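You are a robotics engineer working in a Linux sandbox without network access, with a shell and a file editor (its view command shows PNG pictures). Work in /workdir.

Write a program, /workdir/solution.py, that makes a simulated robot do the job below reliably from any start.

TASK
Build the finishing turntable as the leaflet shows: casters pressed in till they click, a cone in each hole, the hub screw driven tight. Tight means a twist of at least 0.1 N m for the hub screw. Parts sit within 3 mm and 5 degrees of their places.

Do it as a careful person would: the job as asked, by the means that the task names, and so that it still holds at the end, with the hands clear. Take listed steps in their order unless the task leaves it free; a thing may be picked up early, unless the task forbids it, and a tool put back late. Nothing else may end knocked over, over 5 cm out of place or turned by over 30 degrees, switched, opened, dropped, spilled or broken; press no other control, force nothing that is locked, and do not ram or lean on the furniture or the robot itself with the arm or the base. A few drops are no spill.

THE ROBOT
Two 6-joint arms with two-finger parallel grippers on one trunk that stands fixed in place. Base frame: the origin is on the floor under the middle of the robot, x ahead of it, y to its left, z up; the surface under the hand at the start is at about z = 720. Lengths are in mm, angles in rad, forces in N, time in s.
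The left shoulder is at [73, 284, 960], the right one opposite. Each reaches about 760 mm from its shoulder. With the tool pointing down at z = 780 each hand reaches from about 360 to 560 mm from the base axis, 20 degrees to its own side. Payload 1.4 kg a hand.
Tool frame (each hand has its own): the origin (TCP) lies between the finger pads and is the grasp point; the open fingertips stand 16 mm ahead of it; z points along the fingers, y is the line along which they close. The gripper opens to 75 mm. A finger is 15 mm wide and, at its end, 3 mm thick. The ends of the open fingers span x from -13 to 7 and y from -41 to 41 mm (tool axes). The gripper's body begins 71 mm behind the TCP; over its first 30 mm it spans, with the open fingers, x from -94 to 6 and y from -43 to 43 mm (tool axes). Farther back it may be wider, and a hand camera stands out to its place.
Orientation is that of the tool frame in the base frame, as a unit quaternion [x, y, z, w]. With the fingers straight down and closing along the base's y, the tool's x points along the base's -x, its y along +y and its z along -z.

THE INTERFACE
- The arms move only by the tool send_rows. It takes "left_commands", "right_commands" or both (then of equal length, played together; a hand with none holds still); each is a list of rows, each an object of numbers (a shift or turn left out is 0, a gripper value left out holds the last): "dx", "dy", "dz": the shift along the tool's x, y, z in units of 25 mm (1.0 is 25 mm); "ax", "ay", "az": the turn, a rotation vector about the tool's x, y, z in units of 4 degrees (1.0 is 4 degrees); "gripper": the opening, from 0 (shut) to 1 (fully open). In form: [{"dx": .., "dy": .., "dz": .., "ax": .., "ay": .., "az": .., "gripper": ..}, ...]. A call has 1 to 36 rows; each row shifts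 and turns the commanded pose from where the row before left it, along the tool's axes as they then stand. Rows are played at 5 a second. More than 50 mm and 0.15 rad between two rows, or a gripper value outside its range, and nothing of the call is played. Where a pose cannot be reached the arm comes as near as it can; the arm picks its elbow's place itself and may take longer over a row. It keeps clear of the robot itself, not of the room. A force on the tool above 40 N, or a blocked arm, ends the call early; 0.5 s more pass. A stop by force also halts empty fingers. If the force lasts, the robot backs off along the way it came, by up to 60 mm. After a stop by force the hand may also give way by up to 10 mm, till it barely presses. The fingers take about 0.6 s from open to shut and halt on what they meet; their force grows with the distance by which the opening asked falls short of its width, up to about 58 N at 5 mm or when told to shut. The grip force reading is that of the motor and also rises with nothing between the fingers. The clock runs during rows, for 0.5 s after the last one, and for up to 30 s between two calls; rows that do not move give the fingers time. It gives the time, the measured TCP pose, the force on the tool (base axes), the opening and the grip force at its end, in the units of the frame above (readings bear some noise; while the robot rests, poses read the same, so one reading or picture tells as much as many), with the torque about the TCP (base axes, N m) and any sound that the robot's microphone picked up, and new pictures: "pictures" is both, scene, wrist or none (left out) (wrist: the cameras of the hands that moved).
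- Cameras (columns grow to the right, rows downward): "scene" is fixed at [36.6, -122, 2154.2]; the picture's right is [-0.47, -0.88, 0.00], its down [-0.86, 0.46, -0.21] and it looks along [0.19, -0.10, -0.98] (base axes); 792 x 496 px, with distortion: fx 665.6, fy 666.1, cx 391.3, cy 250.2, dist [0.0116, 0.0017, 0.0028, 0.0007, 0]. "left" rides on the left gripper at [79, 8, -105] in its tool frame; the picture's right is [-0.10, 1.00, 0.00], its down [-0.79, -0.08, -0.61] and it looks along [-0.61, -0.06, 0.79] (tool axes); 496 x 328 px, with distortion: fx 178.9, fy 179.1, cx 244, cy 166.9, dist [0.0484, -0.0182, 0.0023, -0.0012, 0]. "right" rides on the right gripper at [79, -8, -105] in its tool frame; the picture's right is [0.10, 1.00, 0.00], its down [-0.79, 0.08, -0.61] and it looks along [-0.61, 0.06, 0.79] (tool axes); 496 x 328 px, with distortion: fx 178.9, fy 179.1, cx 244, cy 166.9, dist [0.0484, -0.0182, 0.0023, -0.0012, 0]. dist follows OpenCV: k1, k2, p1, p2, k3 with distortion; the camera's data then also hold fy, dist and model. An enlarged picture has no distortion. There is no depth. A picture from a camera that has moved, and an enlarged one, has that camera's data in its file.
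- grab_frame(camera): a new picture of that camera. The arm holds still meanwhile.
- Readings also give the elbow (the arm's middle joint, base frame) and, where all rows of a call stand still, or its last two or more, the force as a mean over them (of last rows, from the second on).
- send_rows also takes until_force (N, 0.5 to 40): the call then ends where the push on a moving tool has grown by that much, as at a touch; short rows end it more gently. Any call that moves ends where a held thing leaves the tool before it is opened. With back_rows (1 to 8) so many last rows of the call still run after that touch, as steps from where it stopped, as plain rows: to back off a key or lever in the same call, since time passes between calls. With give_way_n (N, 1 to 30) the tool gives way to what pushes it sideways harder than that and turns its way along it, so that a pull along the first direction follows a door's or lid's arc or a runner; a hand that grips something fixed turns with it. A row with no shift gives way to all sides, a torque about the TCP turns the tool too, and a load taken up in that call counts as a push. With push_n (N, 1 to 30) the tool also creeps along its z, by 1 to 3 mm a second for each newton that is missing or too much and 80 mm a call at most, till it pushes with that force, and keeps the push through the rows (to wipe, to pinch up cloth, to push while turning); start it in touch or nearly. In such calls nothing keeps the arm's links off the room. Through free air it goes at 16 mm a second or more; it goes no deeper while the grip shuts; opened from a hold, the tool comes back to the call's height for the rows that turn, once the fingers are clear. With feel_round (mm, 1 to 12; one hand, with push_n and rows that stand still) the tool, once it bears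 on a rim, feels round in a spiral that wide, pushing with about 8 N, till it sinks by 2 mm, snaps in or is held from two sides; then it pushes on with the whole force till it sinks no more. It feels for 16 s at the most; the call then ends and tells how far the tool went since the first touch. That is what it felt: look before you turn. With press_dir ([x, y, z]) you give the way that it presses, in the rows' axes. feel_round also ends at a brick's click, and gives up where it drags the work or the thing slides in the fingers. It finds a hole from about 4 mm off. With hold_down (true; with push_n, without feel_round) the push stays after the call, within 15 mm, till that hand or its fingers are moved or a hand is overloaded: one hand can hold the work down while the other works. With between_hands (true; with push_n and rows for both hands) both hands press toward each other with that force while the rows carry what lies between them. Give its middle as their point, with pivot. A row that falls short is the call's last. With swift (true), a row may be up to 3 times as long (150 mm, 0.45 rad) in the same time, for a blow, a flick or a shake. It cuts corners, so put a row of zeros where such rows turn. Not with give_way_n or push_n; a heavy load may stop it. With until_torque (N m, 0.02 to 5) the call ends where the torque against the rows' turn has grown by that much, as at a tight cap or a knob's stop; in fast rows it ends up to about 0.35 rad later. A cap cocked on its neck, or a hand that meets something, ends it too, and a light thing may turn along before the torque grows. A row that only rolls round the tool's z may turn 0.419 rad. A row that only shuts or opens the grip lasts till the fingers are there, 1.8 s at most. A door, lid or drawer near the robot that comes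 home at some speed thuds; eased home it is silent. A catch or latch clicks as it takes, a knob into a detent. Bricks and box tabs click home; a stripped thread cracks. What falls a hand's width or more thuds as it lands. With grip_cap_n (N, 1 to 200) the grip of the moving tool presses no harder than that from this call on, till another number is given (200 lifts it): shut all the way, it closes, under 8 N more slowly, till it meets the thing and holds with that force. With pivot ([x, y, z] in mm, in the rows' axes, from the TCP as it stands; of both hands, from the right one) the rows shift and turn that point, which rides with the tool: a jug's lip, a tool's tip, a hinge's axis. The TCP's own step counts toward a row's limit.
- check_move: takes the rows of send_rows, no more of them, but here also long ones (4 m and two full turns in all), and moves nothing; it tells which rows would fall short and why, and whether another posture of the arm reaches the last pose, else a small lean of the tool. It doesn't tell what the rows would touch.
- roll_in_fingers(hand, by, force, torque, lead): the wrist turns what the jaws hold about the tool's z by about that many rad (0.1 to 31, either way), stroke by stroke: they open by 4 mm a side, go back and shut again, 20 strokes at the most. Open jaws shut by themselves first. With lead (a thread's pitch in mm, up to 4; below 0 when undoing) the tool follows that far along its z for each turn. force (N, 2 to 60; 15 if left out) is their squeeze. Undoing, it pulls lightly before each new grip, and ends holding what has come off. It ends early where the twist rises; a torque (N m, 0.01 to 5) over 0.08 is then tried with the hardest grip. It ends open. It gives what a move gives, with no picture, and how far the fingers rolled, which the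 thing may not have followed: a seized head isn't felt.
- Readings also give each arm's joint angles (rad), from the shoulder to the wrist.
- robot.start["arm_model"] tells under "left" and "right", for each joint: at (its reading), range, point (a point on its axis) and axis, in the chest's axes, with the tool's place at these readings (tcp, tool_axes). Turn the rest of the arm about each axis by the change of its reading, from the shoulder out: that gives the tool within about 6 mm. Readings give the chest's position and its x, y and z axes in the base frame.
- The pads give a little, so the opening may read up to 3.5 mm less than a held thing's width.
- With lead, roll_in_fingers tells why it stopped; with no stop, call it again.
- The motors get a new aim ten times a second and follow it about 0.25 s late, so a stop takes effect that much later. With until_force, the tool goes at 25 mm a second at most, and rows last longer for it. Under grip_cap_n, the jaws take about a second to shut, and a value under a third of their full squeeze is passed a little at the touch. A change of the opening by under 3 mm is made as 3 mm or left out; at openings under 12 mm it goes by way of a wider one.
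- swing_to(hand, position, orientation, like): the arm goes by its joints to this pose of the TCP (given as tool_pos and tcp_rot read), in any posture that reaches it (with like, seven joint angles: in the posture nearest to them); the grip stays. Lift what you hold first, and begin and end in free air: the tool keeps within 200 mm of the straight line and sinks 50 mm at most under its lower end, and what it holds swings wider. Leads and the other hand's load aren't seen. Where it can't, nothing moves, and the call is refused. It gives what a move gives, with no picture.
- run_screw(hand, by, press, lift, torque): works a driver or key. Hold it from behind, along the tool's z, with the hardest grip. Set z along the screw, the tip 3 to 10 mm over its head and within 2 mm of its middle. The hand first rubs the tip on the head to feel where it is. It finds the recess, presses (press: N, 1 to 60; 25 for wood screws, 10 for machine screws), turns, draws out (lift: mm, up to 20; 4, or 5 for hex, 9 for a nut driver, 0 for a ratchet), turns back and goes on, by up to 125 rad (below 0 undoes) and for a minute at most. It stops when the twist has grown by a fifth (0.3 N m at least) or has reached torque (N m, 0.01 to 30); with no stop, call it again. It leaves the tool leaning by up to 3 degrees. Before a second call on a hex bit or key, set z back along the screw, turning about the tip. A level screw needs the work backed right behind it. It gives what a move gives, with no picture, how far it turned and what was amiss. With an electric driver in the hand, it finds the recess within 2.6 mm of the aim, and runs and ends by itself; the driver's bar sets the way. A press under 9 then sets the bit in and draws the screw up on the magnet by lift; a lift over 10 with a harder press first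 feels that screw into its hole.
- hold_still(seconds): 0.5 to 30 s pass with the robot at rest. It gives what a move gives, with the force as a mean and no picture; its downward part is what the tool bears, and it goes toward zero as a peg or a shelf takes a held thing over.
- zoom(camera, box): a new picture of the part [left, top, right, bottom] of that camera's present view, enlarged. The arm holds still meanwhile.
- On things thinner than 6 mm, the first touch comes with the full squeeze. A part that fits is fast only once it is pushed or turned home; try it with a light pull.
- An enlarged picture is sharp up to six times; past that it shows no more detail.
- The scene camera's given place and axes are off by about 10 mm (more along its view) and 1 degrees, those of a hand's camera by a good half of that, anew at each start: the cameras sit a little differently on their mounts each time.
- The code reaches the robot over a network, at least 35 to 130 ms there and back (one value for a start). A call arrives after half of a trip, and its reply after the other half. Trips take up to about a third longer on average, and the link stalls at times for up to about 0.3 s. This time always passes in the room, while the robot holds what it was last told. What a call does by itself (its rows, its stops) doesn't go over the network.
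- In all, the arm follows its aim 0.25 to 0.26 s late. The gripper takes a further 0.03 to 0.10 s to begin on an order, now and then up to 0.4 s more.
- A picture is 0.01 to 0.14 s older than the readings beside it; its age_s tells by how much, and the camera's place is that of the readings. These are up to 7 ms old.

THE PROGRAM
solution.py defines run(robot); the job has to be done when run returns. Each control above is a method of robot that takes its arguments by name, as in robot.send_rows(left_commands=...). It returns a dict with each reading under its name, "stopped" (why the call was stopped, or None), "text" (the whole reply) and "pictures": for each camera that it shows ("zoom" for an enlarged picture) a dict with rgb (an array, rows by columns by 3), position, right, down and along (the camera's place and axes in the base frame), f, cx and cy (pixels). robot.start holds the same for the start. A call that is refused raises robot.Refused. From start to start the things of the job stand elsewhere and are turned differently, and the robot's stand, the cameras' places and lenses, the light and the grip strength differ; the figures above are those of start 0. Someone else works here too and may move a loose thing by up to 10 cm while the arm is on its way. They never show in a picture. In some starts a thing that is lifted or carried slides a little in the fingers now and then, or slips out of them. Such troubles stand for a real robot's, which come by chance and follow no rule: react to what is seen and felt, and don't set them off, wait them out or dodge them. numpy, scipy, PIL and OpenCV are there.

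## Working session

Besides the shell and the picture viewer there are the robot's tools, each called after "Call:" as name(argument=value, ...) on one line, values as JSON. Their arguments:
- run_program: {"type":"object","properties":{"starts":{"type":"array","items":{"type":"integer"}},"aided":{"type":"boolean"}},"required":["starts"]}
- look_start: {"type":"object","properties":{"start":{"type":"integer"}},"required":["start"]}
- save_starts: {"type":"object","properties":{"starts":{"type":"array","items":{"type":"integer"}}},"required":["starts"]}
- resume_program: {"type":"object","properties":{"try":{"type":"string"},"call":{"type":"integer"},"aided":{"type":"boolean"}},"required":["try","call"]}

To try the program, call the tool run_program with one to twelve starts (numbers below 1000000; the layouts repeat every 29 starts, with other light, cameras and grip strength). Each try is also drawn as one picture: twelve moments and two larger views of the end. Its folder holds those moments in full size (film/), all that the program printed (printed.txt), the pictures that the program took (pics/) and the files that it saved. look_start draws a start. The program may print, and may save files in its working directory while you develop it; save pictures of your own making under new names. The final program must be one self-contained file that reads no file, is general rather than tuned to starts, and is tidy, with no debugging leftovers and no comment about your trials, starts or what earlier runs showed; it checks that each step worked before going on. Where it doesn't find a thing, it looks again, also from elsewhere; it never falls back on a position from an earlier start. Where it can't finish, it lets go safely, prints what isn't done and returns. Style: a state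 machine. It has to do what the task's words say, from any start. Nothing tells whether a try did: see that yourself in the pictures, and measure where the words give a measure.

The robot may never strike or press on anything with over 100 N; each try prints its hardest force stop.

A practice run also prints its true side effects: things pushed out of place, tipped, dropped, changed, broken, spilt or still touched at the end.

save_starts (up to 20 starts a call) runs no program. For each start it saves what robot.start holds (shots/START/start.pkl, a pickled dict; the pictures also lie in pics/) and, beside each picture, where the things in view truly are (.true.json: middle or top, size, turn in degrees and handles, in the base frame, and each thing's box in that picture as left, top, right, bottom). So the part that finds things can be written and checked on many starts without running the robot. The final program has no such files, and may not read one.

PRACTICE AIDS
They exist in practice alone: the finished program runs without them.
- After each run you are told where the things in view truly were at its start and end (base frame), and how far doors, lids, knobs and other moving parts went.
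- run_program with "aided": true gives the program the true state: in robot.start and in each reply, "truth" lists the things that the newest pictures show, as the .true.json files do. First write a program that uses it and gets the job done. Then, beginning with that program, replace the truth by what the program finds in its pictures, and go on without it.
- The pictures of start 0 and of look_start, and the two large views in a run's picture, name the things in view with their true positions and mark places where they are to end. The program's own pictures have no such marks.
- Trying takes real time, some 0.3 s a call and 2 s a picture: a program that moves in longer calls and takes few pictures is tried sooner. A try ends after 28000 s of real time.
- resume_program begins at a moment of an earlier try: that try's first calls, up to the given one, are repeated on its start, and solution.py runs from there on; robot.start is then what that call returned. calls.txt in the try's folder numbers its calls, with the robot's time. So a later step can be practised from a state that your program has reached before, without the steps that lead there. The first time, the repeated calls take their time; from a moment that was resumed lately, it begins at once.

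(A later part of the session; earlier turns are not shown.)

```bash
cd /workdir && cat src/a_geometry.py src/c_view.py src/d_shapes.py
```

```text
import copy
from collections import Counter, namedtuple
from enum import Enum, auto

import cv2
import numpy as np
from scipy.spatial.transform import Rotation

cv2.setNumThreads(1)


# ---------------------------------------------------------------- poses (4 x 4, mm)

def turn(axis, angle):
    """Pose(s) turned about axis 0, 1 or 2."""
    angle = np.asarray(angle, float)
    T = np.tile(np.eye(4), angle.shape + (1, 1))
    i, j = (axis + 1) % 3, (axis + 2) % 3
    T[..., i, i] = T[..., j, j] = np.cos(angle)
    T[..., j, i] = np.sin(angle)
    T[..., i, j] = -T[..., j, i]
    return T


def shift(x=0.0, y=0.0, z=0.0):
    """Pose(s) shifted by x, y, z."""
    p = np.stack(np.broadcast_arrays(x, y, z), -1).astype(float)
    T = np.tile(np.eye(4), p.shape[:-1] + (1, 1))
    T[..., :3, 3] = p
    return T


def inverse(T):
    U = np.array(T)
    U[..., :3, :3] = np.swapaxes(T[..., :3, :3], -1, -2)
    U[..., :3, 3] = -(U[..., :3, :3] @ T[..., :3, 3:])[..., 0]
    return U


def carry(T, points):
    """Points (n x 3) taken through pose(s) T."""
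    return points @ np.swapaxes(T[..., :3, :3], -1, -2) + T[..., None, :3, 3]


def place(T):
    return T[..., :3, 3]


def placed(T, position):
    U = np.array(T)
    U[..., :3, 3] = position
    return U


def raised(T, height):
    return shift(z=height) @ T


def nudged(T, step):
    """T turned about its own origin by step[:3] and shifted by step[3:], in the outer axes."""
    U = np.array(T)
    U[:3, :3] = cv2.Rodrigues(np.array(step[:3], float))[0] @ T[:3, :3]
    U[:3, 3] += step[3:]
    return U


def step_between(A, B):
    """The step for which nudged(A, step) is B."""
    return np.r_[Rotation.from_matrix(B[:3, :3] @ A[:3, :3].T).as_rotvec(), place(B) - place(A)]


def length(v):
    return np.linalg.norm(v, axis=-1)


def unit(v):
    return v / np.maximum(length(v), 1e-9)[..., None]


def ring(radius, z, count, centre=(0.0, 0.0)):
    a = np.arange(count) * 2 * np.pi / count
    return np.c_[centre[0] + radius * np.cos(a), centre[1] + radius * np.sin(a), np.full(count, float(z))]


def grid(*axes):
    """All combinations of the values along the axes, one to a row."""
    return np.stack(np.meshgrid(*axes, indexing="ij"), -1).reshape(-1, len(axes))


def tilt_of(T):
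    """Angle (degrees) between the pose's z and the vertical."""
    return np.degrees(np.arccos(np.clip(T[..., 2, 2], -1, 1)))


def leaning(position, heading, tilt):
    """Pose whose z leans by tilt toward the compass heading (degrees); its y stays level."""
    return placed(turn(2, np.radians(heading)) @ turn(1, np.radians(tilt)), position)


FINGERS_DOWN = np.diag([-1.0, 1.0, -1.0, 1.0])


def hand_pose(position, yaw, pitch):
    """Tool pose whose fingers point down and, by pitch, toward the heading yaw (degrees)."""
    return leaning(position, yaw, -np.asarray(pitch)) @ FINGERS_DOWN


# ---------------------------------------------------------------- arm kinematics

SIDES = {"left": 1.0, "right": -1.0}
SHOULDER_OUT, UPPER_ARM, FOREARM, WRIST = 20.0, 264.0, (245.0, 60.0), 74.0
WRIST_TO_TCP = np.array([44.0, 0.0, 166.25])
JOINT_LOW = np.array([-2.583, -1.535, 0.50, -1.535, 0.035, -2.059])
JOINT_HIGH = np.array([3.019, 2.059, 3.054, 1.535, 3.106, 2.059])


def shoulder(side):
    return np.array([60.0, 300.0 * side, 960.0])


def joint_frames(side, q):
    """For joint angles (... x 6): a point on each joint's axis, the axes, and the tool pose."""
    q = np.asarray(q, float)
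    links = ((shift(*shoulder(side)), 2, -side, 0.0), (shift(SHOULDER_OUT), 1, 1.0, 0.0),
             (shift(z=UPPER_ARM), 1, 1.0, np.pi / 2), (shift(FOREARM[0], 0, FOREARM[1]), 1, 1.0, np.pi / 2),
             (shift(z=-WRIST), 0, side, np.pi / 2), (np.eye(4), 2, side, 0.0))
    T, points, axes = np.eye(4), [], []
    for k, (link, axis, sense, zero) in enumerate(links):
        T = T @ link @ turn(axis, sense * (q[..., k] - zero))
        points.append(place(T))
        axes.append(sense * T[..., :3, axis])
    return np.stack(points, -2), np.stack(axes, -2), T @ FINGERS_DOWN @ shift(*WRIST_TO_TCP)


def forward(side, q):
    return joint_frames(side, q)[2]


def joints_for(side, T):
    """Elbow-up joint angles for tool pose(s) T; an arm too short for it comes out straight."""
    wrist = place(T) - T[..., :3, :3] @ WRIST_TO_TCP - shoulder(side)
    swing = np.arctan2(wrist[..., 1], wrist[..., 0])
    M = turn(2, -swing) @ T @ FINGERS_DOWN
    pitch = np.arctan2(M[..., 0, 2], M[..., 2, 2])
    out = length(wrist[..., :2]) - SHOULDER_OUT + WRIST * np.sin(pitch)
    up = wrist[..., 2] + WRIST * np.cos(pitch)
    fore = np.hypot(*FOREARM)
    cosine = np.clip((out ** 2 + up ** 2 - UPPER_ARM ** 2 - fore ** 2) / (2 * UPPER_ARM * fore), -1, 1)
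    bend = np.arccos(cosine)
    lift = np.arctan2(out, up) - np.arctan2(fore * np.sin(bend), UPPER_ARM + fore * cosine)
    elbow = bend + np.arctan2(FOREARM[1], FOREARM[0])
    return np.stack([-side * swing, lift, elbow, pitch + np.pi - lift - elbow,
                     np.pi / 2 - side * np.arcsin(np.clip(M[..., 1, 2], -1, 1)),
                     side * np.arctan2(M[..., 1, 0], M[..., 1, 1])], -1)


def joint_room(q):
    """How far (rad) the joints are from their nearest end."""
    return np.minimum(q - JOINT_LOW, JOINT_HIGH - q).min(-1)
# ---------------------------------------------------------------- pictures and edge fitting

YELLOW, STEEL, BLACK, DARK, GREEN, RED, BROWN, BARE, WOOD = range(9)


def ramp(value, none, full):
    return np.clip((value - none) / (full - none), 0, 1)


def picture_pose(picture):
    axes = np.array([picture["right"], picture["down"], picture["along"]], float).T
    T = placed(np.eye(4), picture["position"])
    T[:3, :3] = Rotation.from_matrix(axes).as_matrix()
    return T


def sample(image, uv):
    """Bilinear samples of an image at pixel positions (... x 2)."""
    flat = np.asarray(uv, np.float32).reshape(-1, 2)
    count = len(flat)
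    grid = np.zeros((-(-max(count, 1) // 1024) * 1024, 2), np.float32)
    grid[:count] = flat
    out = cv2.remap(image, grid.reshape(-1, 1024, 2), None, cv2.INTER_LINEAR, borderMode=cv2.BORDER_REPLICATE)
    return out.reshape((-1,) + image.shape[2:])[:count].reshape(np.shape(uv)[:-1] + image.shape[2:])


class View:
    """One undistorted picture of a hand camera, with the arm's state when it was taken."""

    def __init__(self, picture, hand, q, play, opening):
        self.rgb = np.ascontiguousarray(picture["rgb"], np.uint8)
        self.focal, self.centre = float(picture["f"]), np.array([picture["cx"], picture["cy"]], float)
        self.size = np.array(self.rgb.shape[1::-1])
        self.hand, self.q, self.play, self.opening = hand, q, play, opening
        self.smooth = cv2.GaussianBlur(self.rgb.astype(np.float32), (0, 0), 0.7)
        self.clear = np.ones(self.rgb.shape[:2], np.uint8)
        self.pose = self.tool = None

    @property
    def eye(self):
        return place(self.pose)

    def project(self, points):
        local = (points - self.eye) @ self.pose[:3, :3]
        return local[..., :2] / np.maximum(local[..., 2:], 1.0) * self.focal + self.centre

    def scale(self, point):
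        """Pixels per mm at a point."""
        return self.focal / np.maximum((point - self.eye) @ self.pose[:3, 2], 1.0)

    def rays(self, uv):
        flat = (np.asarray(uv, float) - self.centre) / self.focal
        return unit(np.concatenate([flat, np.ones_like(flat[..., :1])], -1) @ self.pose[:3, :3].T)

    def at_height(self, uv, z):
        rays = self.rays(uv)
        return self.eye + rays * (z - self.eye[2]) / np.minimum(rays[..., 2:], -0.02)

    def open_at(self, uv, border=2):
        """Which pixel positions lie in the picture and are not hidden by the robot."""
        inside = ((uv > border) & (uv < self.size - 1 - border)).all(-1)
        column, row = np.moveaxis(np.clip(uv, 0, self.size - 1).astype(int), -1, 0)
        return inside & (self.clear[row, column] > 0)

    def paint(self, mask, hulls, value=1):
        """Fill the outlines of convex point sets into a mask."""
        for points in hulls:
            uv = np.clip(self.project(points), -5000, 5000)
            cv2.fillConvexPoly(mask, cv2.convexHull(np.round(uv * 8).astype(np.int32)), value, shift=3)
        return mask

    def colours(self, woods=()):
        """How far each pixel is of each colour of the kit. Woods are the outlines of wooden things,
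        on which a grey must be purer to count."""
        red, green, blue = np.moveaxis(self.smooth, -1, 0)
        warmth = (red - blue) / (red + blue + 14)
        limit = np.full(warmth.shape, 0.15, np.float32)
        for hulls in woods:
            inside = cv2.dilate(self.paint(self.blank(), hulls), np.ones((5, 5))) > 0
            if inside.sum() > 50:
                limit[inside] = np.clip(0.5 * np.median(warmth[inside]), 0.03, 0.15)
        grey = ramp(warmth - limit, 0.04, -0.04) * ramp((green - red) / (green + red + 14), 0.16, 0.10)
        brown = (warmth > 0.13) & (warmth < 0.62) & (green > 0.53 * red - 2) & (green < 0.88 * red)
        plain = brown & (warmth > 0.2) & (green < 0.8 * red)
        table = float(np.percentile(red[plain], 35)) if plain.sum() > 500 else 60.0
        yellow = ramp((green - blue) / (green + blue + 14), 0.36, 0.52) * ramp(green / (red + 1), 0.52, 0.62)
        maps = {YELLOW: yellow * ramp(green / (red + 1), 1.2, 1.05),
                STEEL: grey * ramp(green / table, 0.6, 1.2),
                BLACK: grey * ramp(green / table, 2.4, 1.5) * ramp(green / table, 0.08, 0.2),
                DARK: ramp(red / table, 1.0, 0.5),
                GREEN: ramp((green - red) / (green + red + 14), 0.12, 0.25) * ramp((green - blue) / (green + blue + 14), 0.08, 0.18),
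                RED: (red > 2.8 * np.maximum(green, blue)) & (red > 0.9 * table + 10),
                BROWN: brown & ((warmth < 0.5) | (red < 2.0 * table)),
                BARE: brown & (warmth > 0.17) & (green < 0.84 * red) & (red < 2.0 * table),
                WOOD: (warmth > 0.04) & (warmth < 0.55) & (green > 0.62 * red) & (red > 1.7 * table)}
        return np.dstack([maps[key] for key in sorted(maps)]).astype(np.float32)

    def alone(self):
        """The same picture in its camera's own frame, with nothing masked."""
        other = copy.copy(self)
        other.pose, other.clear = np.eye(4), np.ones_like(self.clear)
        return other

    def without(self, hulls):
        """The same picture with these outlines masked."""
        other = copy.copy(self)
        other.clear = self.paint(self.clear.copy(), [hull for hull in hulls if self.scale(hull).max() < 50], 0)
        return other

    def blank(self):
        return np.zeros(self.rgb.shape[:2], np.uint8)


class Edges:
    """Points on a shape's visible edges: place, tangent, outward direction, and whether
    the outside is brighter (+1), darker (-1) or either (0)."""

    def __init__(self, points, tangents, outward, contrast=0.0):
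        self.points, self.tangents, self.outward = points, tangents, outward
        self.contrast = np.broadcast_to(np.asarray(contrast, float), len(points))

    def __getitem__(self, keep):
        return Edges(self.points[keep], self.tangents[keep], self.outward[keep], self.contrast[keep])

    @staticmethod
    def join(parts):
        fields = ("points", "tangents", "outward", "contrast")
        return Edges(*(np.concatenate([getattr(part, name) for part in parts]) for name in fields))

    @staticmethod
    def circle(radius, z, count, centre=(0.0, 0.0), contrast=0.0):
        outward = ring(1.0, 0.0, count)
        return Edges(ring(radius, z, count, centre), outward[:, [1, 0, 2]] * [-1, 1, 0], outward, contrast)

    @staticmethod
    def line(a, b, outward, count, contrast=0.0):
        a, b = np.array(a, float), np.array(b, float)
        points = a + (b - a) * ((np.arange(count) + 0.5) / count)[:, None]
        return Edges(points, np.tile(unit(b - a), (count, 1)), np.tile(np.array(outward, float), (count, 1)), contrast)

    @staticmethod
    def box(low, high, eye, outline_only=False):
        """The edges of a box that are seen from the eye."""
        corners, parts = np.array([low, high], float), []
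        for along, a, b in grid(range(3), range(2), range(2)):
            i, j = (along + 1) % 3, (along + 2) % 3
            ends, outward = corners.copy(), np.zeros(3)
            ends[:, [i, j]], outward[[i, j]] = (corners[a, i], corners[b, j]), (2 * a - 1, 2 * b - 1)
            faces = (outward * (eye - ends[0]) > 0).sum()
            if faces == 1 or faces == 2 and not outline_only:
                parts.append(Edges.line(*ends, outward, int(length(ends[1] - ends[0]) / 5) + 1))
        return Edges.join(parts)

    def seen(self, view, T):
        """World points, their pixels and their outward normals in the picture."""
        world = carry(T, self.points)
        R = np.swapaxes(T[..., :3, :3], -1, -2)
        uv = view.project(world)
        along = unit(view.project(world + 0.1 * self.tangents @ R) - uv)
        normal = along[..., ::-1] * [1, -1]
        side = ((view.project(world + 0.1 * self.outward @ R) - uv) * normal).sum(-1)
        return world, uv, normal * np.where(side < 0, -1, 1)[..., None]


def edge_strength(inner, outer, contrast):
    """How much two neighbouring colours differ, relative to their brightness."""
    change = (outer - inner) / (outer + inner + 30.0)
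    grey = change.mean(-1)
    tint = length(change - grey[..., None])
    return np.where(grey * contrast < 0, 0.15, 1.0) * np.sqrt(grey ** 2 + 1.5 * tint ** 2)


def find_edges(view, uv, normal, contrast, reach):
    """Search along the normals; gives the offset (px) and strength of the likeliest edge."""
    steps = np.arange(-np.ceil(reach) - 1.5, np.ceil(reach) + 1.6, 0.5)
    colours = sample(view.smooth, uv[:, None] + normal[:, None] * steps[:, None])
    strength = edge_strength(colours[:, :-4], colours[:, 4:], contrast[:, None])
    slope = length(colours[:, 4:] - colours[:, :-4])
    offsets = steps[2:-2]
    peak = (slope[:, 1:-1] >= slope[:, :-2]) & (slope[:, 1:-1] >= slope[:, 2:])
    merit = peak * np.tanh(strength[:, 1:-1] / 0.15) * np.exp(-0.5 * (offsets[1:-1] / (0.7 * reach)) ** 2)
    best, rows = merit.argmax(1) + 1, np.arange(len(uv))
    before, at, after = slope[rows, best - 1], slope[rows, best], slope[rows, best + 1]
    fraction = np.clip(0.5 * (before - after) / np.minimum(before - 2 * at + after, -1e-6), -1, 1)
    return offsets[best] + 0.5 * fraction, strength[rows, best] * (merit.max(1) > 0)


def edge_score(edges, poses, view, gap_mm):
    """For each of many poses, how well the edges part different colours; hidden points count as fair."""
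    world, uv, normal = edges.seen(view, poses)
    across = normal * np.maximum(gap_mm * view.scale(world), 1.0)[..., None]
    strength = edge_strength(sample(view.smooth, uv - across), sample(view.smooth, uv + across), edges.contrast)
    return np.where(view.open_at(uv), np.tanh(strength / 0.2), 0.3).mean(-1)


class Fit:
< truncated lines 356-426 >
... self.holes, self.hole_radius = np.array(holes, float).reshape(-1, 2), hole_radius
        self.turns = 6 if len(half) == 1 else 2
        if len(half) == 1:
            self.rim = ring(half[0], thickness, 40)
            self.outline = Edges.circle(half[0], thickness, 90, contrast=-1)
        else:
            self.rim = np.array([[a * half[0], b * half[1], thickness] for a, b in ((1, 1), (-1, 1), (-1, -1), (1, -1))])
            self.outline = Edges.join([Edges.line(a, b, unit((a + b) * [1, 1, 0]), 20, -1)
                                       for a, b in zip(self.rim, np.roll(self.rim, -1, 0))])
        self.all_edges = Edges.join([self.outline] + [Edges.circle(hole_radius, thickness, 16, hole, 1)
                                                      for hole in self.holes])
        self.extent, self.middle = length(self.rim).max() + 10, np.array([[0, 0, thickness / 2]])
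        self.spheres = np.c_[ring(half[0] - thickness / 2, thickness / 2, 36), np.full(36, thickness / 2)]

    def hole(self, index):
        return np.r_[self.holes[index], self.thickness]

    def turned_like(self, T, other):
        """Of the poses that look the same as T, the one nearest to the other."""
        poses = T @ turn(2, 2 * np.pi * np.arange(self.turns) / self.turns)
        return poses[(poses[:, :3, 0] @ other[:3, 0]).argmax()]

    def edges(self, view, T):
        return self.all_edges

    def hulls(self, T):
        pillars = [np.r_[ring(radius, self.thickness, 12, (x, y)), ring(radius, top, 12, (x, y))]
                   for x, y, radius, top in self.pillars]
        return [carry(T, points) for points in [np.r_[self.rim, self.rim * [1, 1, 0]]] + pillars]

    def emboss(self, ground, T):
        FINE.fill(ground, carry(T, self.rim), T[2, 3] + self.thickness)
        for hole in self.holes:
            FINE.fill(ground, carry(T, ring(self.hole_radius + 1.2, 0, 16, hole)), T[2, 3])
        for x, y, radius, top in self.pillars:
            FINE.fill(ground, carry(T, ring(radius - 1.2, 0, 16, (x, y))), T[2, 3] + top)

    def distance(self, points):
        if len(self.half) == 1:
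            nearest = pillar_distance(points, 0, 0, self.half[0], 0, self.thickness)
        else:
            nearest = box_distance(points, self.rim[2] * [1, 1, 0], self.rim[0])
        for x, y, radius, top in self.pillars:
            nearest = np.minimum(nearest, pillar_distance(points, x, y, radius, 0, top))
        return nearest


class Block(Plate):
    """A plate so thick that its sides show."""

    def edges(self, view, T):
        return Edges.box(self.rim[2] * [1, 1, 0], self.rim[0], carry(inverse(T), view.eye[None])[0], outline_only=True)


class Solid:
    """A turned part; its origin is the middle of its lower end.

    The profile is a closed outline of radius and height, anticlockwise. Rests are the tilts at
    which it lies still on a flat top. Metal shows its colour only where it mirrors the room above."""

    def __init__(self, name, profile, colour, rests, metal=False, bore=0.0):
        self.name, self.colour, self.rests, self.metal = name, colour, rests, metal
        self.profile = np.array(profile, float)
        self.radius, self.height = self.profile.max(0)
        self.extent = length(self.profile).max()
        self.middle = np.array([[0, 0, self.height / 2]])
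        self.stretches = [(a, b) for a, b in zip(self.profile, np.roll(self.profile, -1, 0)) if a[0] + b[0] > 0]
        corners = np.r_[self.profile, [[0, 0], [0, self.height]]]
        self.outer = cv2.convexHull(corners.astype(np.float32))[:, 0].astype(float)
        self.faces = unit((np.roll(self.outer, -1, 0) - self.outer)[:, ::-1] * [1, -1])
        self.hull = np.concatenate([ring(r, z, 16) for r, z in self.outer if r > 0] + [[[0, 0, self.height]]])
        self.section = cv2.fillPoly(np.zeros((int(self.height * 8) + 17, int(self.radius * 8) + 9), np.uint8),
                                    [np.round(self.profile * 8 + [0, 8]).astype(np.int32)], 1)
        self.section = cv2.erode(self.section, np.ones((3, 3), np.uint8))
        self.spheres = np.c_[self.hull[::2], np.zeros(len(self.hull[::2]))]
        self._spread_probes(bore)

    def _spread_probes(self, bore):
        """Points all over the surface, with normal, area and colour; a bore counts as a dark lid."""
        spacing = np.sqrt(self.radius * (self.radius + self.height)) / 5
        ends = [z for r, z in self.profile if r == bore]
        skins = [(a, b, self.colour) for a, b in self.stretches if max(a[0], b[0]) > bore]
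        if bore:
            skins += [(np.array([0, min(ends)]), np.array([bore, min(ends)]), DARK),
                      (np.array([bore, max(ends)]), np.array([0, max(ends)]), DARK)]
        probes = []
        for a, b, colour in skins:
            out, up = unit(b - a)[::-1] * [1, -1]
            count = int(np.ceil(length(b - a) / spacing))
            for r, z in a + (b - a) * ((np.arange(count) + 0.5) / count)[:, None]:
                around = max(int(2 * np.pi * r / spacing), 4)
                area = 2 * np.pi * r * length(b - a) / count / around
                probes.append(np.c_[ring(r, z, around), ring(out, up, around), np.tile([area, colour], (around, 1))])
        probes = np.concatenate(probes)
        self.points, self.normals, self.areas = probes[:, :3], probes[:, 3:6], probes[:, 6]
        self.colours = probes[:, 7].astype(int)
        self.skin = np.concatenate([self.points[self.colours != DARK]] + [ring(r, z, 16) for r, z in self.profile])
        self.bulk = (self.areas @ self.points / self.areas.sum())[None]
        directions = leaning(np.zeros(3), *grid(np.arange(0, 360, 15), np.arange(0, 181, 5)).T)[:, None, :3, 2]
        self.unhidden = ~self.hides(self.points + 0.3 * self.normals, directions).reshape(24, 37, -1)

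    def hides(self, points, directions):
        """Whether the part itself lies in the way from points on it along directions."""
        hidden = False
        for step in np.geomspace(0.6, 2 * self.extent, 22):
            way = points + step * directions
            row = np.clip(np.round(way[..., 2] * 8 + 8).astype(int), 0, self.section.shape[0] - 1)
            column = np.minimum(np.round(np.hypot(way[..., 0], way[..., 1]) * 8).astype(int), self.section.shape[1] - 1)
            hidden = hidden | (self.section[row, column] > 0)
        return hidden

    def areas_seen(self, eyes):
        """The probes' areas, or zero where the part hides them from the eyes (in its own axes)."""
        toward = unit(eyes - self.middle)
        heading, tilt = np.degrees([np.arctan2(toward[:, 1], toward[:, 0]), np.arccos(np.clip(toward[:, 2], -1, 1))])
        return self.areas * self.unhidden[np.rint(heading / 15).astype(int) % 24, np.rint(tilt / 5).astype(int)]

    def edges(self, view, T):
        eye = carry(inverse(T), view.eye[None])[0]
        parts = [Edges.circle(r, z, int(np.clip(3 * r, 12, 40))) for r, z in self.profile if r > 2]
        for a, b in self.stretches:
            out, up = unit(b - a)[::-1] * [1, -1]
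            cosine = (a[0] - (eye[2] - a[1]) * up / max(out, 0.01)) / max(length(eye[:2]), 1e-6)
            if out > 0.2 and length(b - a) > 1.5 and abs(cosine) < 1:
                for side in (-1, 1):
                    around = turn(2, np.arctan2(eye[1], eye[0]) + side * np.arccos(cosine))
                    start, end, normal = carry(around, np.array([(a[0], 0, a[1]), (b[0], 0, b[1]), (out, 0, up)]))
                    parts.append(Edges.line(start, end, normal, int(length(b - a) / 1.6) + 1))
        edges = Edges.join(parts)
        return edges[~self.hides(edges.points, unit(eye - edges.points))]

    def hulls(self, T):
        return [carry(T, self.hull)]

    def distance(self, points):
        flat = np.stack([length(points[..., :2]), points[..., 2]], -1)
        sides = self.faces[:, 0] > -0.5
        return (flat @ self.faces[sides].T - (self.faces * self.outer).sum(1)[sides]).max(-1)


class Rod(Solid):
    """A turned part that is told by its lengthwise edges alone."""

    def edges(self, view, T):
        edges = super().edges(view, T)
        return edges[abs(edges.tangents[:, 2]) > 0.9]


class Driver:
    """The electric driver; its origin is the tip of its bit, and its grip pads face along y."""

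    name = "driver"
    BODY = np.array([[-20.0, -19.7, 114.0], [20.0, 19.7, 244.0]])
    BAR = np.array([[-28.0, -4.0, 98.0], [20.0, 4.0, 106.0]])
    SHAFT_RADIUS, COLLAR, REST = 3.4, (14.0, 87.0), TABLE + 6
    APPROACH, DRAW = 75.0, 78.0
    extent, middle = 245.0, np.array([[0, 0, 120.0]])
    spheres = np.r_[grid([0], [0], np.arange(3.4, 87, 8), [SHAFT_RADIUS]), grid([0], [0], [110, 140, 170, 200, 225], [29])]

    def edges(self, view, T):
        eye = carry(inverse(T), view.eye[None])[0]
        body = Edges.box(*self.BODY, eye, outline_only=True)
        body.points[:, :2] *= 1 - 0.05 * abs(np.sin(2 * np.arctan2(eye[1], eye[0])))
        bar = Edges.box(self.BAR[0], self.BAR[1] * [-0.8, 1, 1], eye, outline_only=True)
        return Edges.join([body[body.points[:, 2] < 235], bar[bar.points[:, 0] < -16.1]])

    def emboss(self, ground, T):
        FINE.fill(ground, carry(T, ring(self.COLLAR[0], 0, 12)), T[2, 3] + self.BODY[1, 2])

    def hulls(self, T):
        collar = np.r_[ring(self.COLLAR[0], self.COLLAR[1], 12), ring(self.COLLAR[0], self.BODY[0, 2], 12)]
        shaft = np.r_[ring(self.SHAFT_RADIUS, 0, 8), ring(self.SHAFT_RADIUS, self.COLLAR[1], 8)]
        return [carry(T, points) for points in (grid(*self.BODY.T), grid(*self.BAR.T), collar, shaft)]

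    def distance(self, points):
        return np.minimum.reduce([box_distance(points, *self.BODY), box_distance(points, *self.BAR),
                                  pillar_distance(points, 0, 0, self.COLLAR[0], 0, self.BODY[0, 2])])


class Fingers:
    """The gripper in its tool frame. Each section of a finger is z, least x, greatest x, thickness."""

    TIP = 16.0
    SECTIONS = np.array([[16, -7.5, 5.5, 3], [-11, -26, 6.5, 7], [-35, -47, 7.5, 17], [-52, -94, 8, 23], [-71, -94, 9, 27]])
    BODY = np.array([[x, y, z] for x in (-97, 8) for y in (-66, 66) for z in (-71, -100)], float)
    INNER_EDGE = ((3.5, 16.0), (-5.8, 16.0), (-19.0, -1.5), (-29.0, -13.0))
    OUTER_EDGE = ((2.3, 14.0), (6.3, -10.0), (13.4, -28.0))

    def edges(self, view, T):
        parts = []
        for side in (-1, 1):
            face = side * view.opening / 2
            ridge = [(6.5, face + side * thickness, z) for thickness, z in self.OUTER_EDGE]
            parts += [Edges.line(a, b, (0, side, 0), 10) for a, b in zip(ridge, ridge[1:])]
            parts.append(Edges.line((5, face + 0.4 * side, self.TIP), (5, face + 1.8 * side, self.TIP), (1, 0, 1), 4))
            if view.opening / 2 > side * carry(inverse(T), view.eye[None])[0, 1] + 6:
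                inner = [(x, face, z) for x, z in self.INNER_EDGE]
                parts += [Edges.line(a, b, (0, -side, 0), 7) for a, b in zip(inner, inner[1:])]
        return Edges.join(parts)

    def spheres(self, opening):
        """The whole hand as rows of x, y, z and radius."""
        balls = []
        for z in (14.5, 10.5, 6.5, 2, -3, -8, -14, -21, -30, -42, -58):
            low, high, thickness = (np.interp(-z, -self.SECTIONS[:, 0], self.SECTIONS[:, k]) for k in (1, 2, 3))
            across = np.linspace(low + thickness / 2, high - thickness / 2, 4)
            balls.append(grid(across, np.array([-0.5, 0.5]) * (opening + thickness), [z], [thickness / 2]))
        return np.concatenate(balls + [grid([-82, -57, -32, -7], [-50, -25, 0, 25, 50], [-86], [16]),
                                       grid([-44], [0], [-120, -155, -190], [40]),
                                       grid([10, 35, 60], [0], [-125], [15]), [[86, 0, -114, 26]]])

    def hulls(self, T, opening, margin=1.0):
        pieces = [self.BODY]
        for side in (-1, 1):
            corners = [[[x, side * (opening / 2 + y), z + margin] for x in (low - margin, high + margin)
                        for y in (-margin, thickness + margin)] for z, low, high, thickness in self.SECTIONS]
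            pieces += [np.array(a + b) for a, b in zip(corners, corners[1:])]
        return [carry(T, piece) for piece in pieces]


class Balls:
    """Spheres given as rows of x, y, z and radius."""

    def __init__(self, spheres):
        self.spheres, self.middle = spheres, spheres[:, :3].mean(0)[None]
        self.extent = (length(spheres[:, :3] - self.middle) + spheres[:, 3]).max()

    def distance(self, points):
        return np.minimum.reduce([length(points - ball[:3]) - ball[3] for ball in self.spheres])


FINGERS, DRIVER = Fingers(), Driver()
BASE = Plate("base", (86, 86), 21, ring(64, 0, 6)[:, :2], 8.0, [(0, 0, 6, 67)])
PLATTER = Plate("platter", (92,), 12, ring(70, 0, 6)[:, :2], 4.0, [(0, 0, 22, 28)])
CASTER_TRAY = Plate("caster tray", (48, 78), 18, grid([-27, 27], [-54, 0, 54]), 8.7, [(0, y, 4.5, 19) for y in (-71, 71)])
CONE_TRAY = Plate("cone tray", (53, 88), 18, grid([-30, 30], [-60, 0, 60]), 4.7, [(0, y, 4.5, 19) for y in (-81, 81)])
HUB_TRAY = Plate("hub tray", (28, 85), 18, [(0, -60)], 3.5, [(0, 56, 5.5, 30), (0, -78, 4.5, 19), (0, 78, 4.5, 19)])
BLOCK = Block("driver block", (35, 52.5), 70, [(0, 0)], 4.5)

CONE = Solid("cone", [(0, 0), (2.9, 0), (3.9, 1), (3.9, 8), (14, 8), (14, 17.8), (1, 45.6), (0, 46)], YELLOW, (0, 38, 115))
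CASTER = Solid("caster", [(0, 0), (6.7, 0), (7.9, 1.2), (7.9, 10), (11, 10), (11, 19), (10, 20), (6.2, 20), (4.5, 22.4),
                          (2, 23.7), (0, 24)], STEEL, (0, 72), metal=True)
SLEEVE = Solid("sleeve", [(7.2, 0), (9, 0), (10, 1), (10, 45), (9, 46), (7.2, 46), (6.2, 45), (6.2, 1)],
               YELLOW, (0, 90), metal=True, bore=6.2)
WASHER = Solid("washer", [(3.3, 3.6), (10.2, 3.6), (10.2, 0.8), (11, 0), (17, 0), (17, 8), (16, 9), (4.1, 9), (3.3, 8.2)],
               BLACK, (0, 90, 180), bore=3.3)
SCREW = Solid("screw", [(0, 0), (2.9, 0), (2.9, 16), (5.4, 16), (5.4, 18.5), (4, 20), (0, 20)], STEEL, (81, 180), metal=True)
HEAD = Solid("screw head", [(0, 13), (2.9, 13), *SCREW.profile[2:]], STEEL, ())
BIT = Solid("bit", [(0, 0), (0.8, 0), (2.8, 8.5), (2.8, 24.5), (3.4, 25), (3.4, 86), (8.5, 86), (14.3, 94), (14.3, 113), (0, 113)], STEEL, ())
SHAFT = Rod("shaft", BIT.profile, STEEL, ())


def handled(shape, width, grips, stages, weight):
    """Tell how a part is handled: its width (mm) between the fingers, the heights on its axis at which they
    take it, the tilts at which it may be set down on the table, and its weight (N)."""
    shape.width, shape.grips, shape.stages, shape.weight = width, grips, stages, weight


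handled(CONE, 28, [15], (0, 40, 46, 115), 0.1)
handled(CASTER, 22, [17], (0, 72), 0.3)
handled(SLEEVE, 20, [36], (0, 90), 0.7)
handled(WASHER, 34, [6, 3], (0, 12, 90, 95, 180), 0.1)
handled(SCREW, 10.8, [17.5], (81,), 0.05)
handled(PLATTER, 44, [19.5], (0,), 2.0)
handled(DRIVER, 43, range(150, 200, 8), (), 4.3)
KIT = {CASTER: 6, SLEEVE: 1, CONE: 6, WASHER: 1, SCREW: 1}
```

```bash
cd /workdir && sed -n 190,245p src/c_view.py; sed -n 1,24p src/d_shapes.py; cat src/e_calibration.py src/f_plates.py
```

```text
    world, uv, normal = edges.seen(view, poses)
    across = normal * np.maximum(gap_mm * view.scale(world), 1.0)[..., None]
    strength = edge_strength(sample(view.smooth, uv - across), sample(view.smooth, uv + across), edges.contrast)
    return np.where(view.open_at(uv), np.tanh(strength / 0.2), 0.3).mean(-1)


class Fit:
    """A fitted pose, the information (6 x 6) that the pictures gave, the share of the shape's edge
    points that were in sight, their number to a view, and the share of them that met an edge."""

    def __init__(self, pose, information=np.zeros((6, 6)), in_sight=0.0, count=0, support=0.0):
        self.pose, self.information, self.in_sight, self.count, self.support = pose, information, in_sight, count, support


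def spread_matrix(degrees, mm, axes=None):
    """Inverse covariance of a pose step with the given spreads, along the given axes."""
    weights = np.diag(1 / np.r_[np.radians(np.broadcast_to(degrees, 3)), np.broadcast_to(mm, 3)] ** 2)
    frame = np.kron(np.eye(2), np.eye(3) if axes is None else axes)
    return frame @ weights @ frame.T


def fit_pose(shape, start, views, prior, reaches=(3.0, 2.0, 1.2, 0.8), anchor=None):
    """Fit a shape's edges in the views, searching as far as the reaches (mm) in turn.
    The prior is an inverse covariance about the anchor pose (or the start)."""
    T, anchor = start, start if anchor is None else anchor
    for reach_mm in reaches:
        rows, gaps, weights, widths, shares = [], [], [], [], []
        for view in views:
            edges = shape.edges(view, T)
            world, uv, normal = edges.seen(view, T)
            keep = view.open_at(uv)
            shares.append(keep.mean())
            if keep.sum() < 5:
                continue
            world, uv, normal = world[keep], uv[keep], normal[keep]
            scale = view.scale(world)
            reach = float(np.clip(reach_mm * np.median(scale), 1.5, 30))
            gap, strength = find_edges(view, uv, normal, edges.contrast[keep], reach)
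            lateral = np.c_[normal, -(normal * (uv - view.centre)).sum(1) / view.focal]
            push = lateral @ view.pose[:3, :3].T * scale[:, None]
            noise = np.hypot(0.5, 0.15 * scale)
            rows.append(np.c_[np.cross(world - place(T), push), push] / noise[:, None])
            gaps.append(gap / noise)
            weights.append(np.tanh(strength / 0.07) ** 2)
            widths.append(np.maximum(0.35 * reach / noise, 1.0))
        if not rows:
            return Fit(T)
        J, gap, weight, width = (np.concatenate(v) for v in (rows, gaps, weights, widths))
        step, pull = np.zeros(6), step_between(T, anchor)
        for slack in (2.0, 1.4, 1.0, 1.0):
            trust = 0.3 * weight / (1 + ((gap - J @ step) / (width * slack)) ** 2) ** 2
            information = J.T @ (J * trust[:, None])
            step = np.linalg.solve(information + prior, J.T @ (trust * gap) + prior @ pull)
        T = nudged(T, step)
    support = float(np.mean(weight * np.exp(-0.5 * ((gap - J @ step) / 1.3) ** 2)))
    return Fit(T, information, max(shares), len(gap) / len(rows), support)
# ---------------------------------------------------------------- shapes of the kit and the hand

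TABLE = 720.0


def box_distance(points, low, high):
    outside = np.maximum(np.asarray(low) - points, points - np.asarray(high))
    return length(np.maximum(outside, 0)) + np.minimum(outside.max(-1), 0)


def pillar_distance(points, x, y, radius, low, high):
    flat = np.stack([np.hypot(points[..., 0] - x, points[..., 1] - y), points[..., 2]], -1)
    return box_distance(flat, (-1e3, low), (radius, high))


class Plate:
    """A flat wooden part with holes; its origin is the middle of its underside.
    Pillars and screw heads on it are given as x, y, radius and height of the top."""

    def __init__(self, name, half, thickness, holes, hole_radius, pillars=()):
        self.name, self.half, self.thickness, self.pillars = name, half, thickness, pillars
        self.holes, self.hole_radius = np.array(holes, float).reshape(-1, 2), hole_radius
        self.turns = 6 if len(half) == 1 else 2
        if len(half) == 1:
# ---------------------------------------------------------------- calibration of the arms

def gravity_torques(points, axes, tool):
    """Torque (N m) of the links' weight about each joint."""
    hand = points[..., 4, :] + 70 * tool[..., :3, 2]
    middles = [(points[..., k, :] + points[..., k + 1, :]) / 2 for k in (1, 2, 3)] + [points[..., 4, :], hand]
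    torques = np.zeros(points.shape[:-1])
    for last, (middle, mass) in enumerate(zip(middles, (1.47, 0.98, 0.47, 0.4, 0.6)), 2):
        moment = np.cross(middle[..., None, :] - points[..., :last, :], [0, 0, -9.81e-3 * mass])
        torques[..., :last] += (moment * axes[..., :last, :]).sum(-1)
    return torques


class Calibration:
    """Where the hands and their cameras truly are, learnt from pictures of the wooden plates.

    Per arm: joint offsets, sag under gravity, gear play, the stand's tilt and shift, and the
    camera's turn and shift on its mount. Each resting place of a plate is solved for as well."""

    MEAN = np.r_[np.zeros(6), 0, .0007, .001, .01, .015, 0, -.003, -.002, -.0005, -.001, -.001, -.001,
                 0, -.01, 0, np.zeros(9)]
    SPREAD = np.r_[.012, .012, .012, .06, .03, .05, 1e-6, .001, .002, .007, .012, 1e-6, np.full(6, .0008),
                   .007, .006, 1e-6, 12, 6, 8, np.full(3, .008), np.full(3, 8.0)]
    SIZE = len(MEAN)
    JOINT_NOISE = 0.0007

    def __init__(self, mounts):
        self.nominal = mounts
        self.values = {hand: self.MEAN.copy() for hand in SIDES}
        self.fingers = {}
        self.spots, self.sightings, self.latest = [], [], {}

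    def mount(self, hand):
        return nudged(self.nominal[hand], self.values[hand][24:])

    def tool_in_camera(self, hand):
        T = inverse(self.mount(hand))
        return placed(T, self.fingers.get(hand, place(T)))

    def find_fingers(self, hand, views):
        """Measure where the fingers are in front of their camera; tells whether their edges were found."""
        views = [view.alone() for view in views]
        start = inverse(self.mount(hand))
        across = np.arange(-14, 14.1, 1.4)
        offsets = grid(across, across, [0.0]) + np.arange(-28, 28.1, 4)[:, None, None] * unit(place(start))
        poses = shift(*offsets.reshape(-1, 3).T) @ start
        scores = sum(edge_score(FINGERS.edges(view, start), poses, view, 1.2) for view in views)
        fit = fit_pose(FINGERS, poses[scores.argmax()], views, spread_matrix(0.3, 8), (2.0, 1.2, 0.8, 0.5), start)
        if fit.support > 0.55:
            self.fingers[hand] = place(fit.pose)
        return fit.support > 0.55

    def frames(self, hand, q, play):
        value, side = self.values[hand], SIDES[hand]
        torques = gravity_torques(*joint_frames(side, q))
        points, axes, flange = joint_frames(side, q + value[:6] + value[6:12] * torques + value[12:18] * play)
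        stand = nudged(shift(*shoulder(side)), value[18:24]) @ shift(*-shoulder(side))
        return carry(stand, points), axes @ stand[:3, :3].T, stand @ flange, torques

    def camera(self, hand, q, play):
        return self.frames(hand, q, play)[2] @ self.mount(hand)

    def tool(self, hand, q, play=0.0):
        return self.camera(hand, q, play) @ self.tool_in_camera(hand)

    def joints(self, hand, T, rounds=4):
        """The joint readings at which the tool truly has the pose(s) T."""
        side = SIDES[hand]
        q = joints_for(side, T)
        for _ in range(rounds):
            q = joints_for(side, T @ inverse(self.tool(hand, q)) @ forward(side, q))
        return q

    def slack(self, hand):
        """How much farther the joints must be read to have moved, owing to their play."""
        return -self.values[hand][12:18]

    def locate(self, view):
        view.pose = self.camera(view.hand, view.q, view.play)
        view.tool = view.pose @ self.tool_in_camera(view.hand)
        margin = 1.0 if view.hand in self.fingers else 4.0
        view.clear = 1 - view.paint(view.blank(), FINGERS.hulls(view.tool, view.opening, margin))

    def add(self, view, plate, fit):
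        """Note a sighting of a plate that lies on the table."""
        if plate not in self.latest:
            self.latest[plate] = len(self.spots)
            self.spots.append(fit.pose)
        spot = self.spots[self.latest[plate]]
        pose, frame = plate.turned_like(fit.pose, spot), np.kron(np.eye(2), view.pose[:3, :3])
        if length(step_between(spot, pose)[:3]) < 0.8:
            self.sightings.append([view.hand, view.q, view.play, self.latest[plate], inverse(view.pose) @ pose,
                                   frame.T @ fit.information @ frame])

    def split_moved(self):
        """Give a plate a new resting place if its sightings jump at some time; tells whether one did."""
        for plate, spot in self.latest.items():
            own = [s for s in self.sightings if s[3] == spot]
            poses = np.array([self.camera(*s[:3]) @ s[4] for s in own])
            jumps = length(np.diff(place(poses), axis=0))
            if len(own) > 1 and jumps.max() > 14:
                self.latest[plate] = len(self.spots)
                self.spots.append(poses[-1])
                for sighting in own[jumps.argmax() + 1:]:
                    sighting[3] = self.latest[plate]
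                return True
        return False

    def _arm_equations(self, hand, start):
        sightings = [s for s in self.sightings if s[0] == hand]
        if not sightings:
            return
        plays = np.array([s[2] for s in sightings])
        frames = zip(*self.frames(hand, np.array([s[1] for s in sightings]), plays))
        mount = self.mount(hand)
        for (_, _, play, spot, seen, information), (points, axes, flange, torques) in zip(sightings, frames):
            camera = flange @ mount
            implied = camera @ seen

            def turning(about, through):
                return np.c_[about, np.cross(about, place(implied) - through)].T

            def moving(along):
                return np.r_[np.zeros((3, 3)), along]

            joints, R = turning(axes, points), flange[:3, :3]
            J = np.c_[joints, joints * torques, joints * play, turning(np.eye(3), points[0]), moving(np.eye(3)),
                      turning(R.T, place(camera)), moving(R), -np.eye(6)]
            frame = np.kron(np.eye(2), camera[:3, :3])
            information = frame @ information @ frame.T
            noise = self.JOINT_NOISE ** 2 * joints @ joints.T + np.diag([1e-6] * 3 + [0.04] * 3)
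            weight = information @ np.linalg.inv(np.eye(6) + noise @ information)
            gap = step_between(self.spots[spot], implied)
            yield np.r_[start:start + self.SIZE, 2 * self.SIZE + 6 * spot + np.arange(6)], J, weight, gap

    def solve(self):
        count = 2 * self.SIZE + 6 * len(self.spots)
        for strictness in (0, 0, 0.01, 0.1, 1, 1):
            H, g = np.zeros((count, count)), np.zeros(count)

            def add(columns, J, weight, gap):
                H[np.ix_(columns, columns)] += J.T @ weight @ J
                g[columns] -= J.T @ weight @ gap

            for start, hand in zip((0, self.SIZE), SIDES):
                own = start + np.arange(self.SIZE)
                add(own, np.eye(self.SIZE), np.diag(self.SPREAD ** -2), self.values[hand] - self.MEAN)
                if hand in self.fingers:
                    tcp = carry(self.mount(hand), self.fingers[hand][None])[0]
                    J = np.c_[np.cross(np.eye(3), tcp - place(self.mount(hand))).T, np.eye(3)]
                    add(own[24:], J, np.eye(3) / 0.8 ** 2, tcp)
                for columns, J, weight, gap in self._arm_equations(hand, start):
                    add(columns, J, weight / (1 + gap @ weight @ gap / 15 * strictness), gap)
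            for spot, pose in enumerate(self.spots):
                gap = np.r_[np.cross([0, 0, 1], pose[:3, 2]), 0, 0, pose[2, 3] - TABLE]
                add(2 * self.SIZE + 6 * spot + np.arange(6), np.eye(6), spread_matrix((0.03, 0.03, 90), (300, 300, 0.1)), gap)
            step = np.linalg.solve(H, g)
            for start, hand in zip((0, self.SIZE), SIDES):
                self.values[hand] += step[start:start + self.SIZE]
            self.spots = [nudged(pose, s) for pose, s in zip(self.spots, step[2 * self.SIZE:].reshape(-1, 6))]
        if self.split_moved():
            self.solve()
# ---------------------------------------------------------------- finding the wooden plates

def find_holes(view, height):
    """Dark round spots in wood, as rows of x, y and radius on a level plane."""
    red = view.smooth[..., 0]
    size = int(np.clip(26 * view.scale(view.at_height(view.size / 2, height)), 25, 121)) | 1
    around = cv2.morphologyEx(red, cv2.MORPH_CLOSE, np.ones((size, size), np.uint8))
    dark = ((red < 0.66 * around) & (around > 50) & (view.clear > 0)).astype(np.uint8)
    holes = []
    for contour in cv2.findContours(dark, cv2.RETR_LIST, cv2.CHAIN_APPROX_NONE)[0]:
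        if not 8 <= len(contour) <= 4 * size:
            continue
        rim = view.at_height(contour[:, 0], height)[:, :2]
        middle = (rim.min(0) + rim.max(0)) / 2
        radii = length(rim - middle)
        radius = radii.mean() + 0.5 / view.scale(np.r_[middle, height])
        if 2.5 < radius < 11.5 and radii.std() < 0.22 * radius:
            holes.append(np.r_[middle, radius])
    return np.array(holes).reshape(-1, 3)


def match_holes(plate, holes, least):
    """Ways to lay a plate's hole pattern on found holes: (pattern indices, found holes, heading, middle)."""
    found = holes[abs(holes[:, 2] / plate.hole_radius - 1) < 0.3]
    if not least <= len(found) <= 40:
        return []
    spots, pattern = found[:, 0] + 1j * found[:, 1], plate.holes[:, 0] + 1j * plate.holes[:, 1]
    i, j = np.triu_indices(len(spots), 1)
    a, b = np.nonzero(~np.eye(len(pattern), dtype=bool))
    factor = (spots[j] - spots[i])[:, None] / (pattern[b] - pattern[a])
    middle = spots[i][:, None] - factor * pattern[a]
    fits = abs(abs(factor) - 1) < 0.14
    factor, middle = factor[fits], middle[fits]
    gaps = abs((middle[:, None] + factor[:, None] * pattern)[..., None] - spots)
    near = gaps.min(2) < 7.0
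    matches = []
    for k in np.argsort(-(near * (1 - gaps.min(2) / 30)).sum(1)):
        if near[k].sum() < least or len(matches) == 3:
            break
        if all(abs(middle[k] - other[3]) > 20 for other in matches):
            matches.append((np.nonzero(near[k])[0], found[gaps[k].argmin(1)[near[k]]], np.angle(factor[k]), middle[k]))
    return matches


def find_plate(plate, view, holes, height, spread=(4.0, 15.0)):
    """The best fit of a plate whose underside is at about the given height, or None."""
    best = None
    prior = spread_matrix((spread[0], spread[0], 60), (100, 100, spread[1]))
    for indices, found, heading, middle in match_holes(plate, holes, 4):
        pixels = view.project(np.c_[found[:, :2], np.full(len(found), height + plate.thickness)])
        level = T = leaning([middle.real, middle.imag, height], np.degrees(heading), 0)
        points = np.array([plate.hole(index) for index in indices])
        for _ in range(4):
            gap = (pixels - view.project(carry(T, points))).ravel()
            J = np.array([(view.project(carry(nudged(T, 1e-4 * e), points)) - pixels).ravel() + gap
                          for e in np.eye(6)]).T / 1e-4
            T = nudged(T, np.linalg.solve(J.T @ J + prior, J.T @ gap + prior @ step_between(T, level)))
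        square = len(plate.half) == 2 and plate.half[0] == plate.half[1]
        for angle in (0, 60, 120) if square else (0,):
            start = T @ turn(2, np.radians(angle))
            fit = fit_pose(plate, start, [view], prior, (2.5, 1.5, 1.0), level @ turn(2, np.radians(angle)))
            if fit.in_sight > 0.45 and fit.support > 0.55 and (best is None or fit.support > best.support):
                best = fit
    return best


LEVEL = spread_matrix((0.05, 0.05, 30), (30, 30, 0.1))


def find_outline(plate, views, ignored, height, headings):
    """A plate's fit at the likeliest of some headings, told by its outline against the table, or None.
    The ignored cells of the coarse raster speak neither for nor against it."""
    seen, bare = from_above(views, height + plate.thickness, BARE)
    wooden = np.where((seen > 0.05) & ~ignored, 1 - 2 * bare, 0).astype(np.float32)
    span = COARSE.cell * np.arange(-34, 35)
    trials = []
    for heading in headings:
        depth = plate.distance(carry(turn(2, -np.radians(heading)), grid(span, span, plate.middle[:, 2]))).reshape(len(span), -1)
        inside, around = depth < -2, (depth > 4) & (depth < 20)
        match = cv2.filter2D(wooden, -1, (inside / inside.sum() - around / around.sum()).astype(np.float32))
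        cell = np.unravel_index(match.argmax(), match.shape)
        trials.append((match.max(), leaning([*(COARSE.LOW + COARSE.cell * np.array(cell)), height], heading, 0)))
    match, start = max(trials, key=lambda trial: trial[0])
    fits = [fit_pose(plate, start @ turn(2, angle), views, LEVEL, (8.0, 4.0, 2.0, 1.2)) for angle in (0, np.pi)]
    return max(fits, key=lambda fit: fit.support) if match > 0.7 else None


def find_driver(views):
    """The poses of the driver's block and of the driver standing in it, or None."""
    bars = []
    for view in views:
        maps = view.colours()
        beside_green = cv2.dilate((maps[..., GREEN] > 0.7).astype(np.uint8), disc(view.focal / 18))
        rows, columns = np.nonzero(maps[..., RED] * beside_green * view.clear)
        if len(rows) > 3:
            bars.append((view, view.at_height([np.median(columns), np.median(rows)], DRIVER.REST + DRIVER.BAR[:, 2].mean())))
    if not bars:
        return None
    views, bar = [view for view, _ in bars], np.median([point for _, point in bars], axis=0)
    across = np.arange(-45, 46, 3.0)
    spots = grid(bar[0] + across, bar[1] + across, [TABLE], range(0, 180, 10))
    poses = leaning(spots[:, :3], spots[:, 3], 0)
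    scores = np.zeros(len(poses))
    for heading in range(0, 180, 10):
        some = spots[:, 3] == heading
        scores[some] = sum(edge_score(BLOCK.edges(view, placed(poses[some][0], bar * [1, 1, 0] + [0, 0, TABLE])), poses[some], view, 3.0)
                           for view in views)
    block = fit_pose(BLOCK, poses[scores.argmax()], views, LEVEL, (5.0, 3.0, 1.5, 1.0))
    away = place(block.pose) - bar
    start = leaning([*place(block.pose)[:2], DRIVER.REST], np.degrees(np.arctan2(away[1], away[0])), 0)
    driver = fit_pose(DRIVER, start, views, spread_matrix((0.5, 0.5, 10), 0.5))
    return (block.pose, driver.pose) if block.support > 0.35 else None


def pin(view, shape, pose, others):
    """Shift a view's camera so that it shows a shape at its pose; other things help to find it."""
    across = np.arange(-7, 7.1, 0.7)
    moves = shift(*(grid(across, across, [0]) @ view.pose[:3, :3].T).T)
    scores = sum(edge_score(thing.edges(view, T), moves @ T, view, 0.8) for thing, T in [(shape, pose), *others])
    view.pose = inverse(moves[scores.argmax()]) @ view.pose
    fit = fit_pose(shape, pose, [view], spread_matrix(1, (2, 2, 0.3), view.pose[:3, :3]), (2.0, 1.2, 0.8, 0.6))
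    view.pose = shift(*(carry(pose, shape.middle) - carry(fit.pose, shape.middle))[0]) @ view.pose
    return fit.support


def find_bit(views, guess, span):
    """The pose of the driver's bit, up to a span (mm) off the guess, and how well the views bear it out."""
    lines = []
    for view in views:
        sight = unit((place(guess) - view.eye) * [1, 1, 0])
        poses = np.array([nudged(guess, np.r_[sight * np.radians(lean), np.cross([0, 0, offset], sight)])
                          for offset, lean in grid(np.arange(-span, span, 0.4), np.arange(-4, 4.1, 0.4))])
        start = poses[edge_score(SHAFT.edges(view, guess), poses, view, 0.6).argmax()]
        lines.append(fit_pose(SHAFT, start, [view], spread_matrix(1, (3, 3, 0.1)), (1.5, 1, 0.6)))
    information = spread_matrix(4, (10, 10, 0.01)) + sum(line.information for line in lines)
    pose = nudged(guess, np.linalg.solve(information, sum(line.information @ step_between(guess, line.pose) for line in lines)))
    poses = pose @ shift(z=np.arange(-span, span, 0.4))
    pose = poses[sum(edge_score(BIT.edges(view, pose), poses, view, 0.8) for view in views).argmax()]
    pose = fit_pose(BIT, pose, views, spread_matrix(0.01, (0.01, 0.01, 2)), (1.5, 1, 0.6)).pose
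    return pose, min(line.support for line in lines)
```

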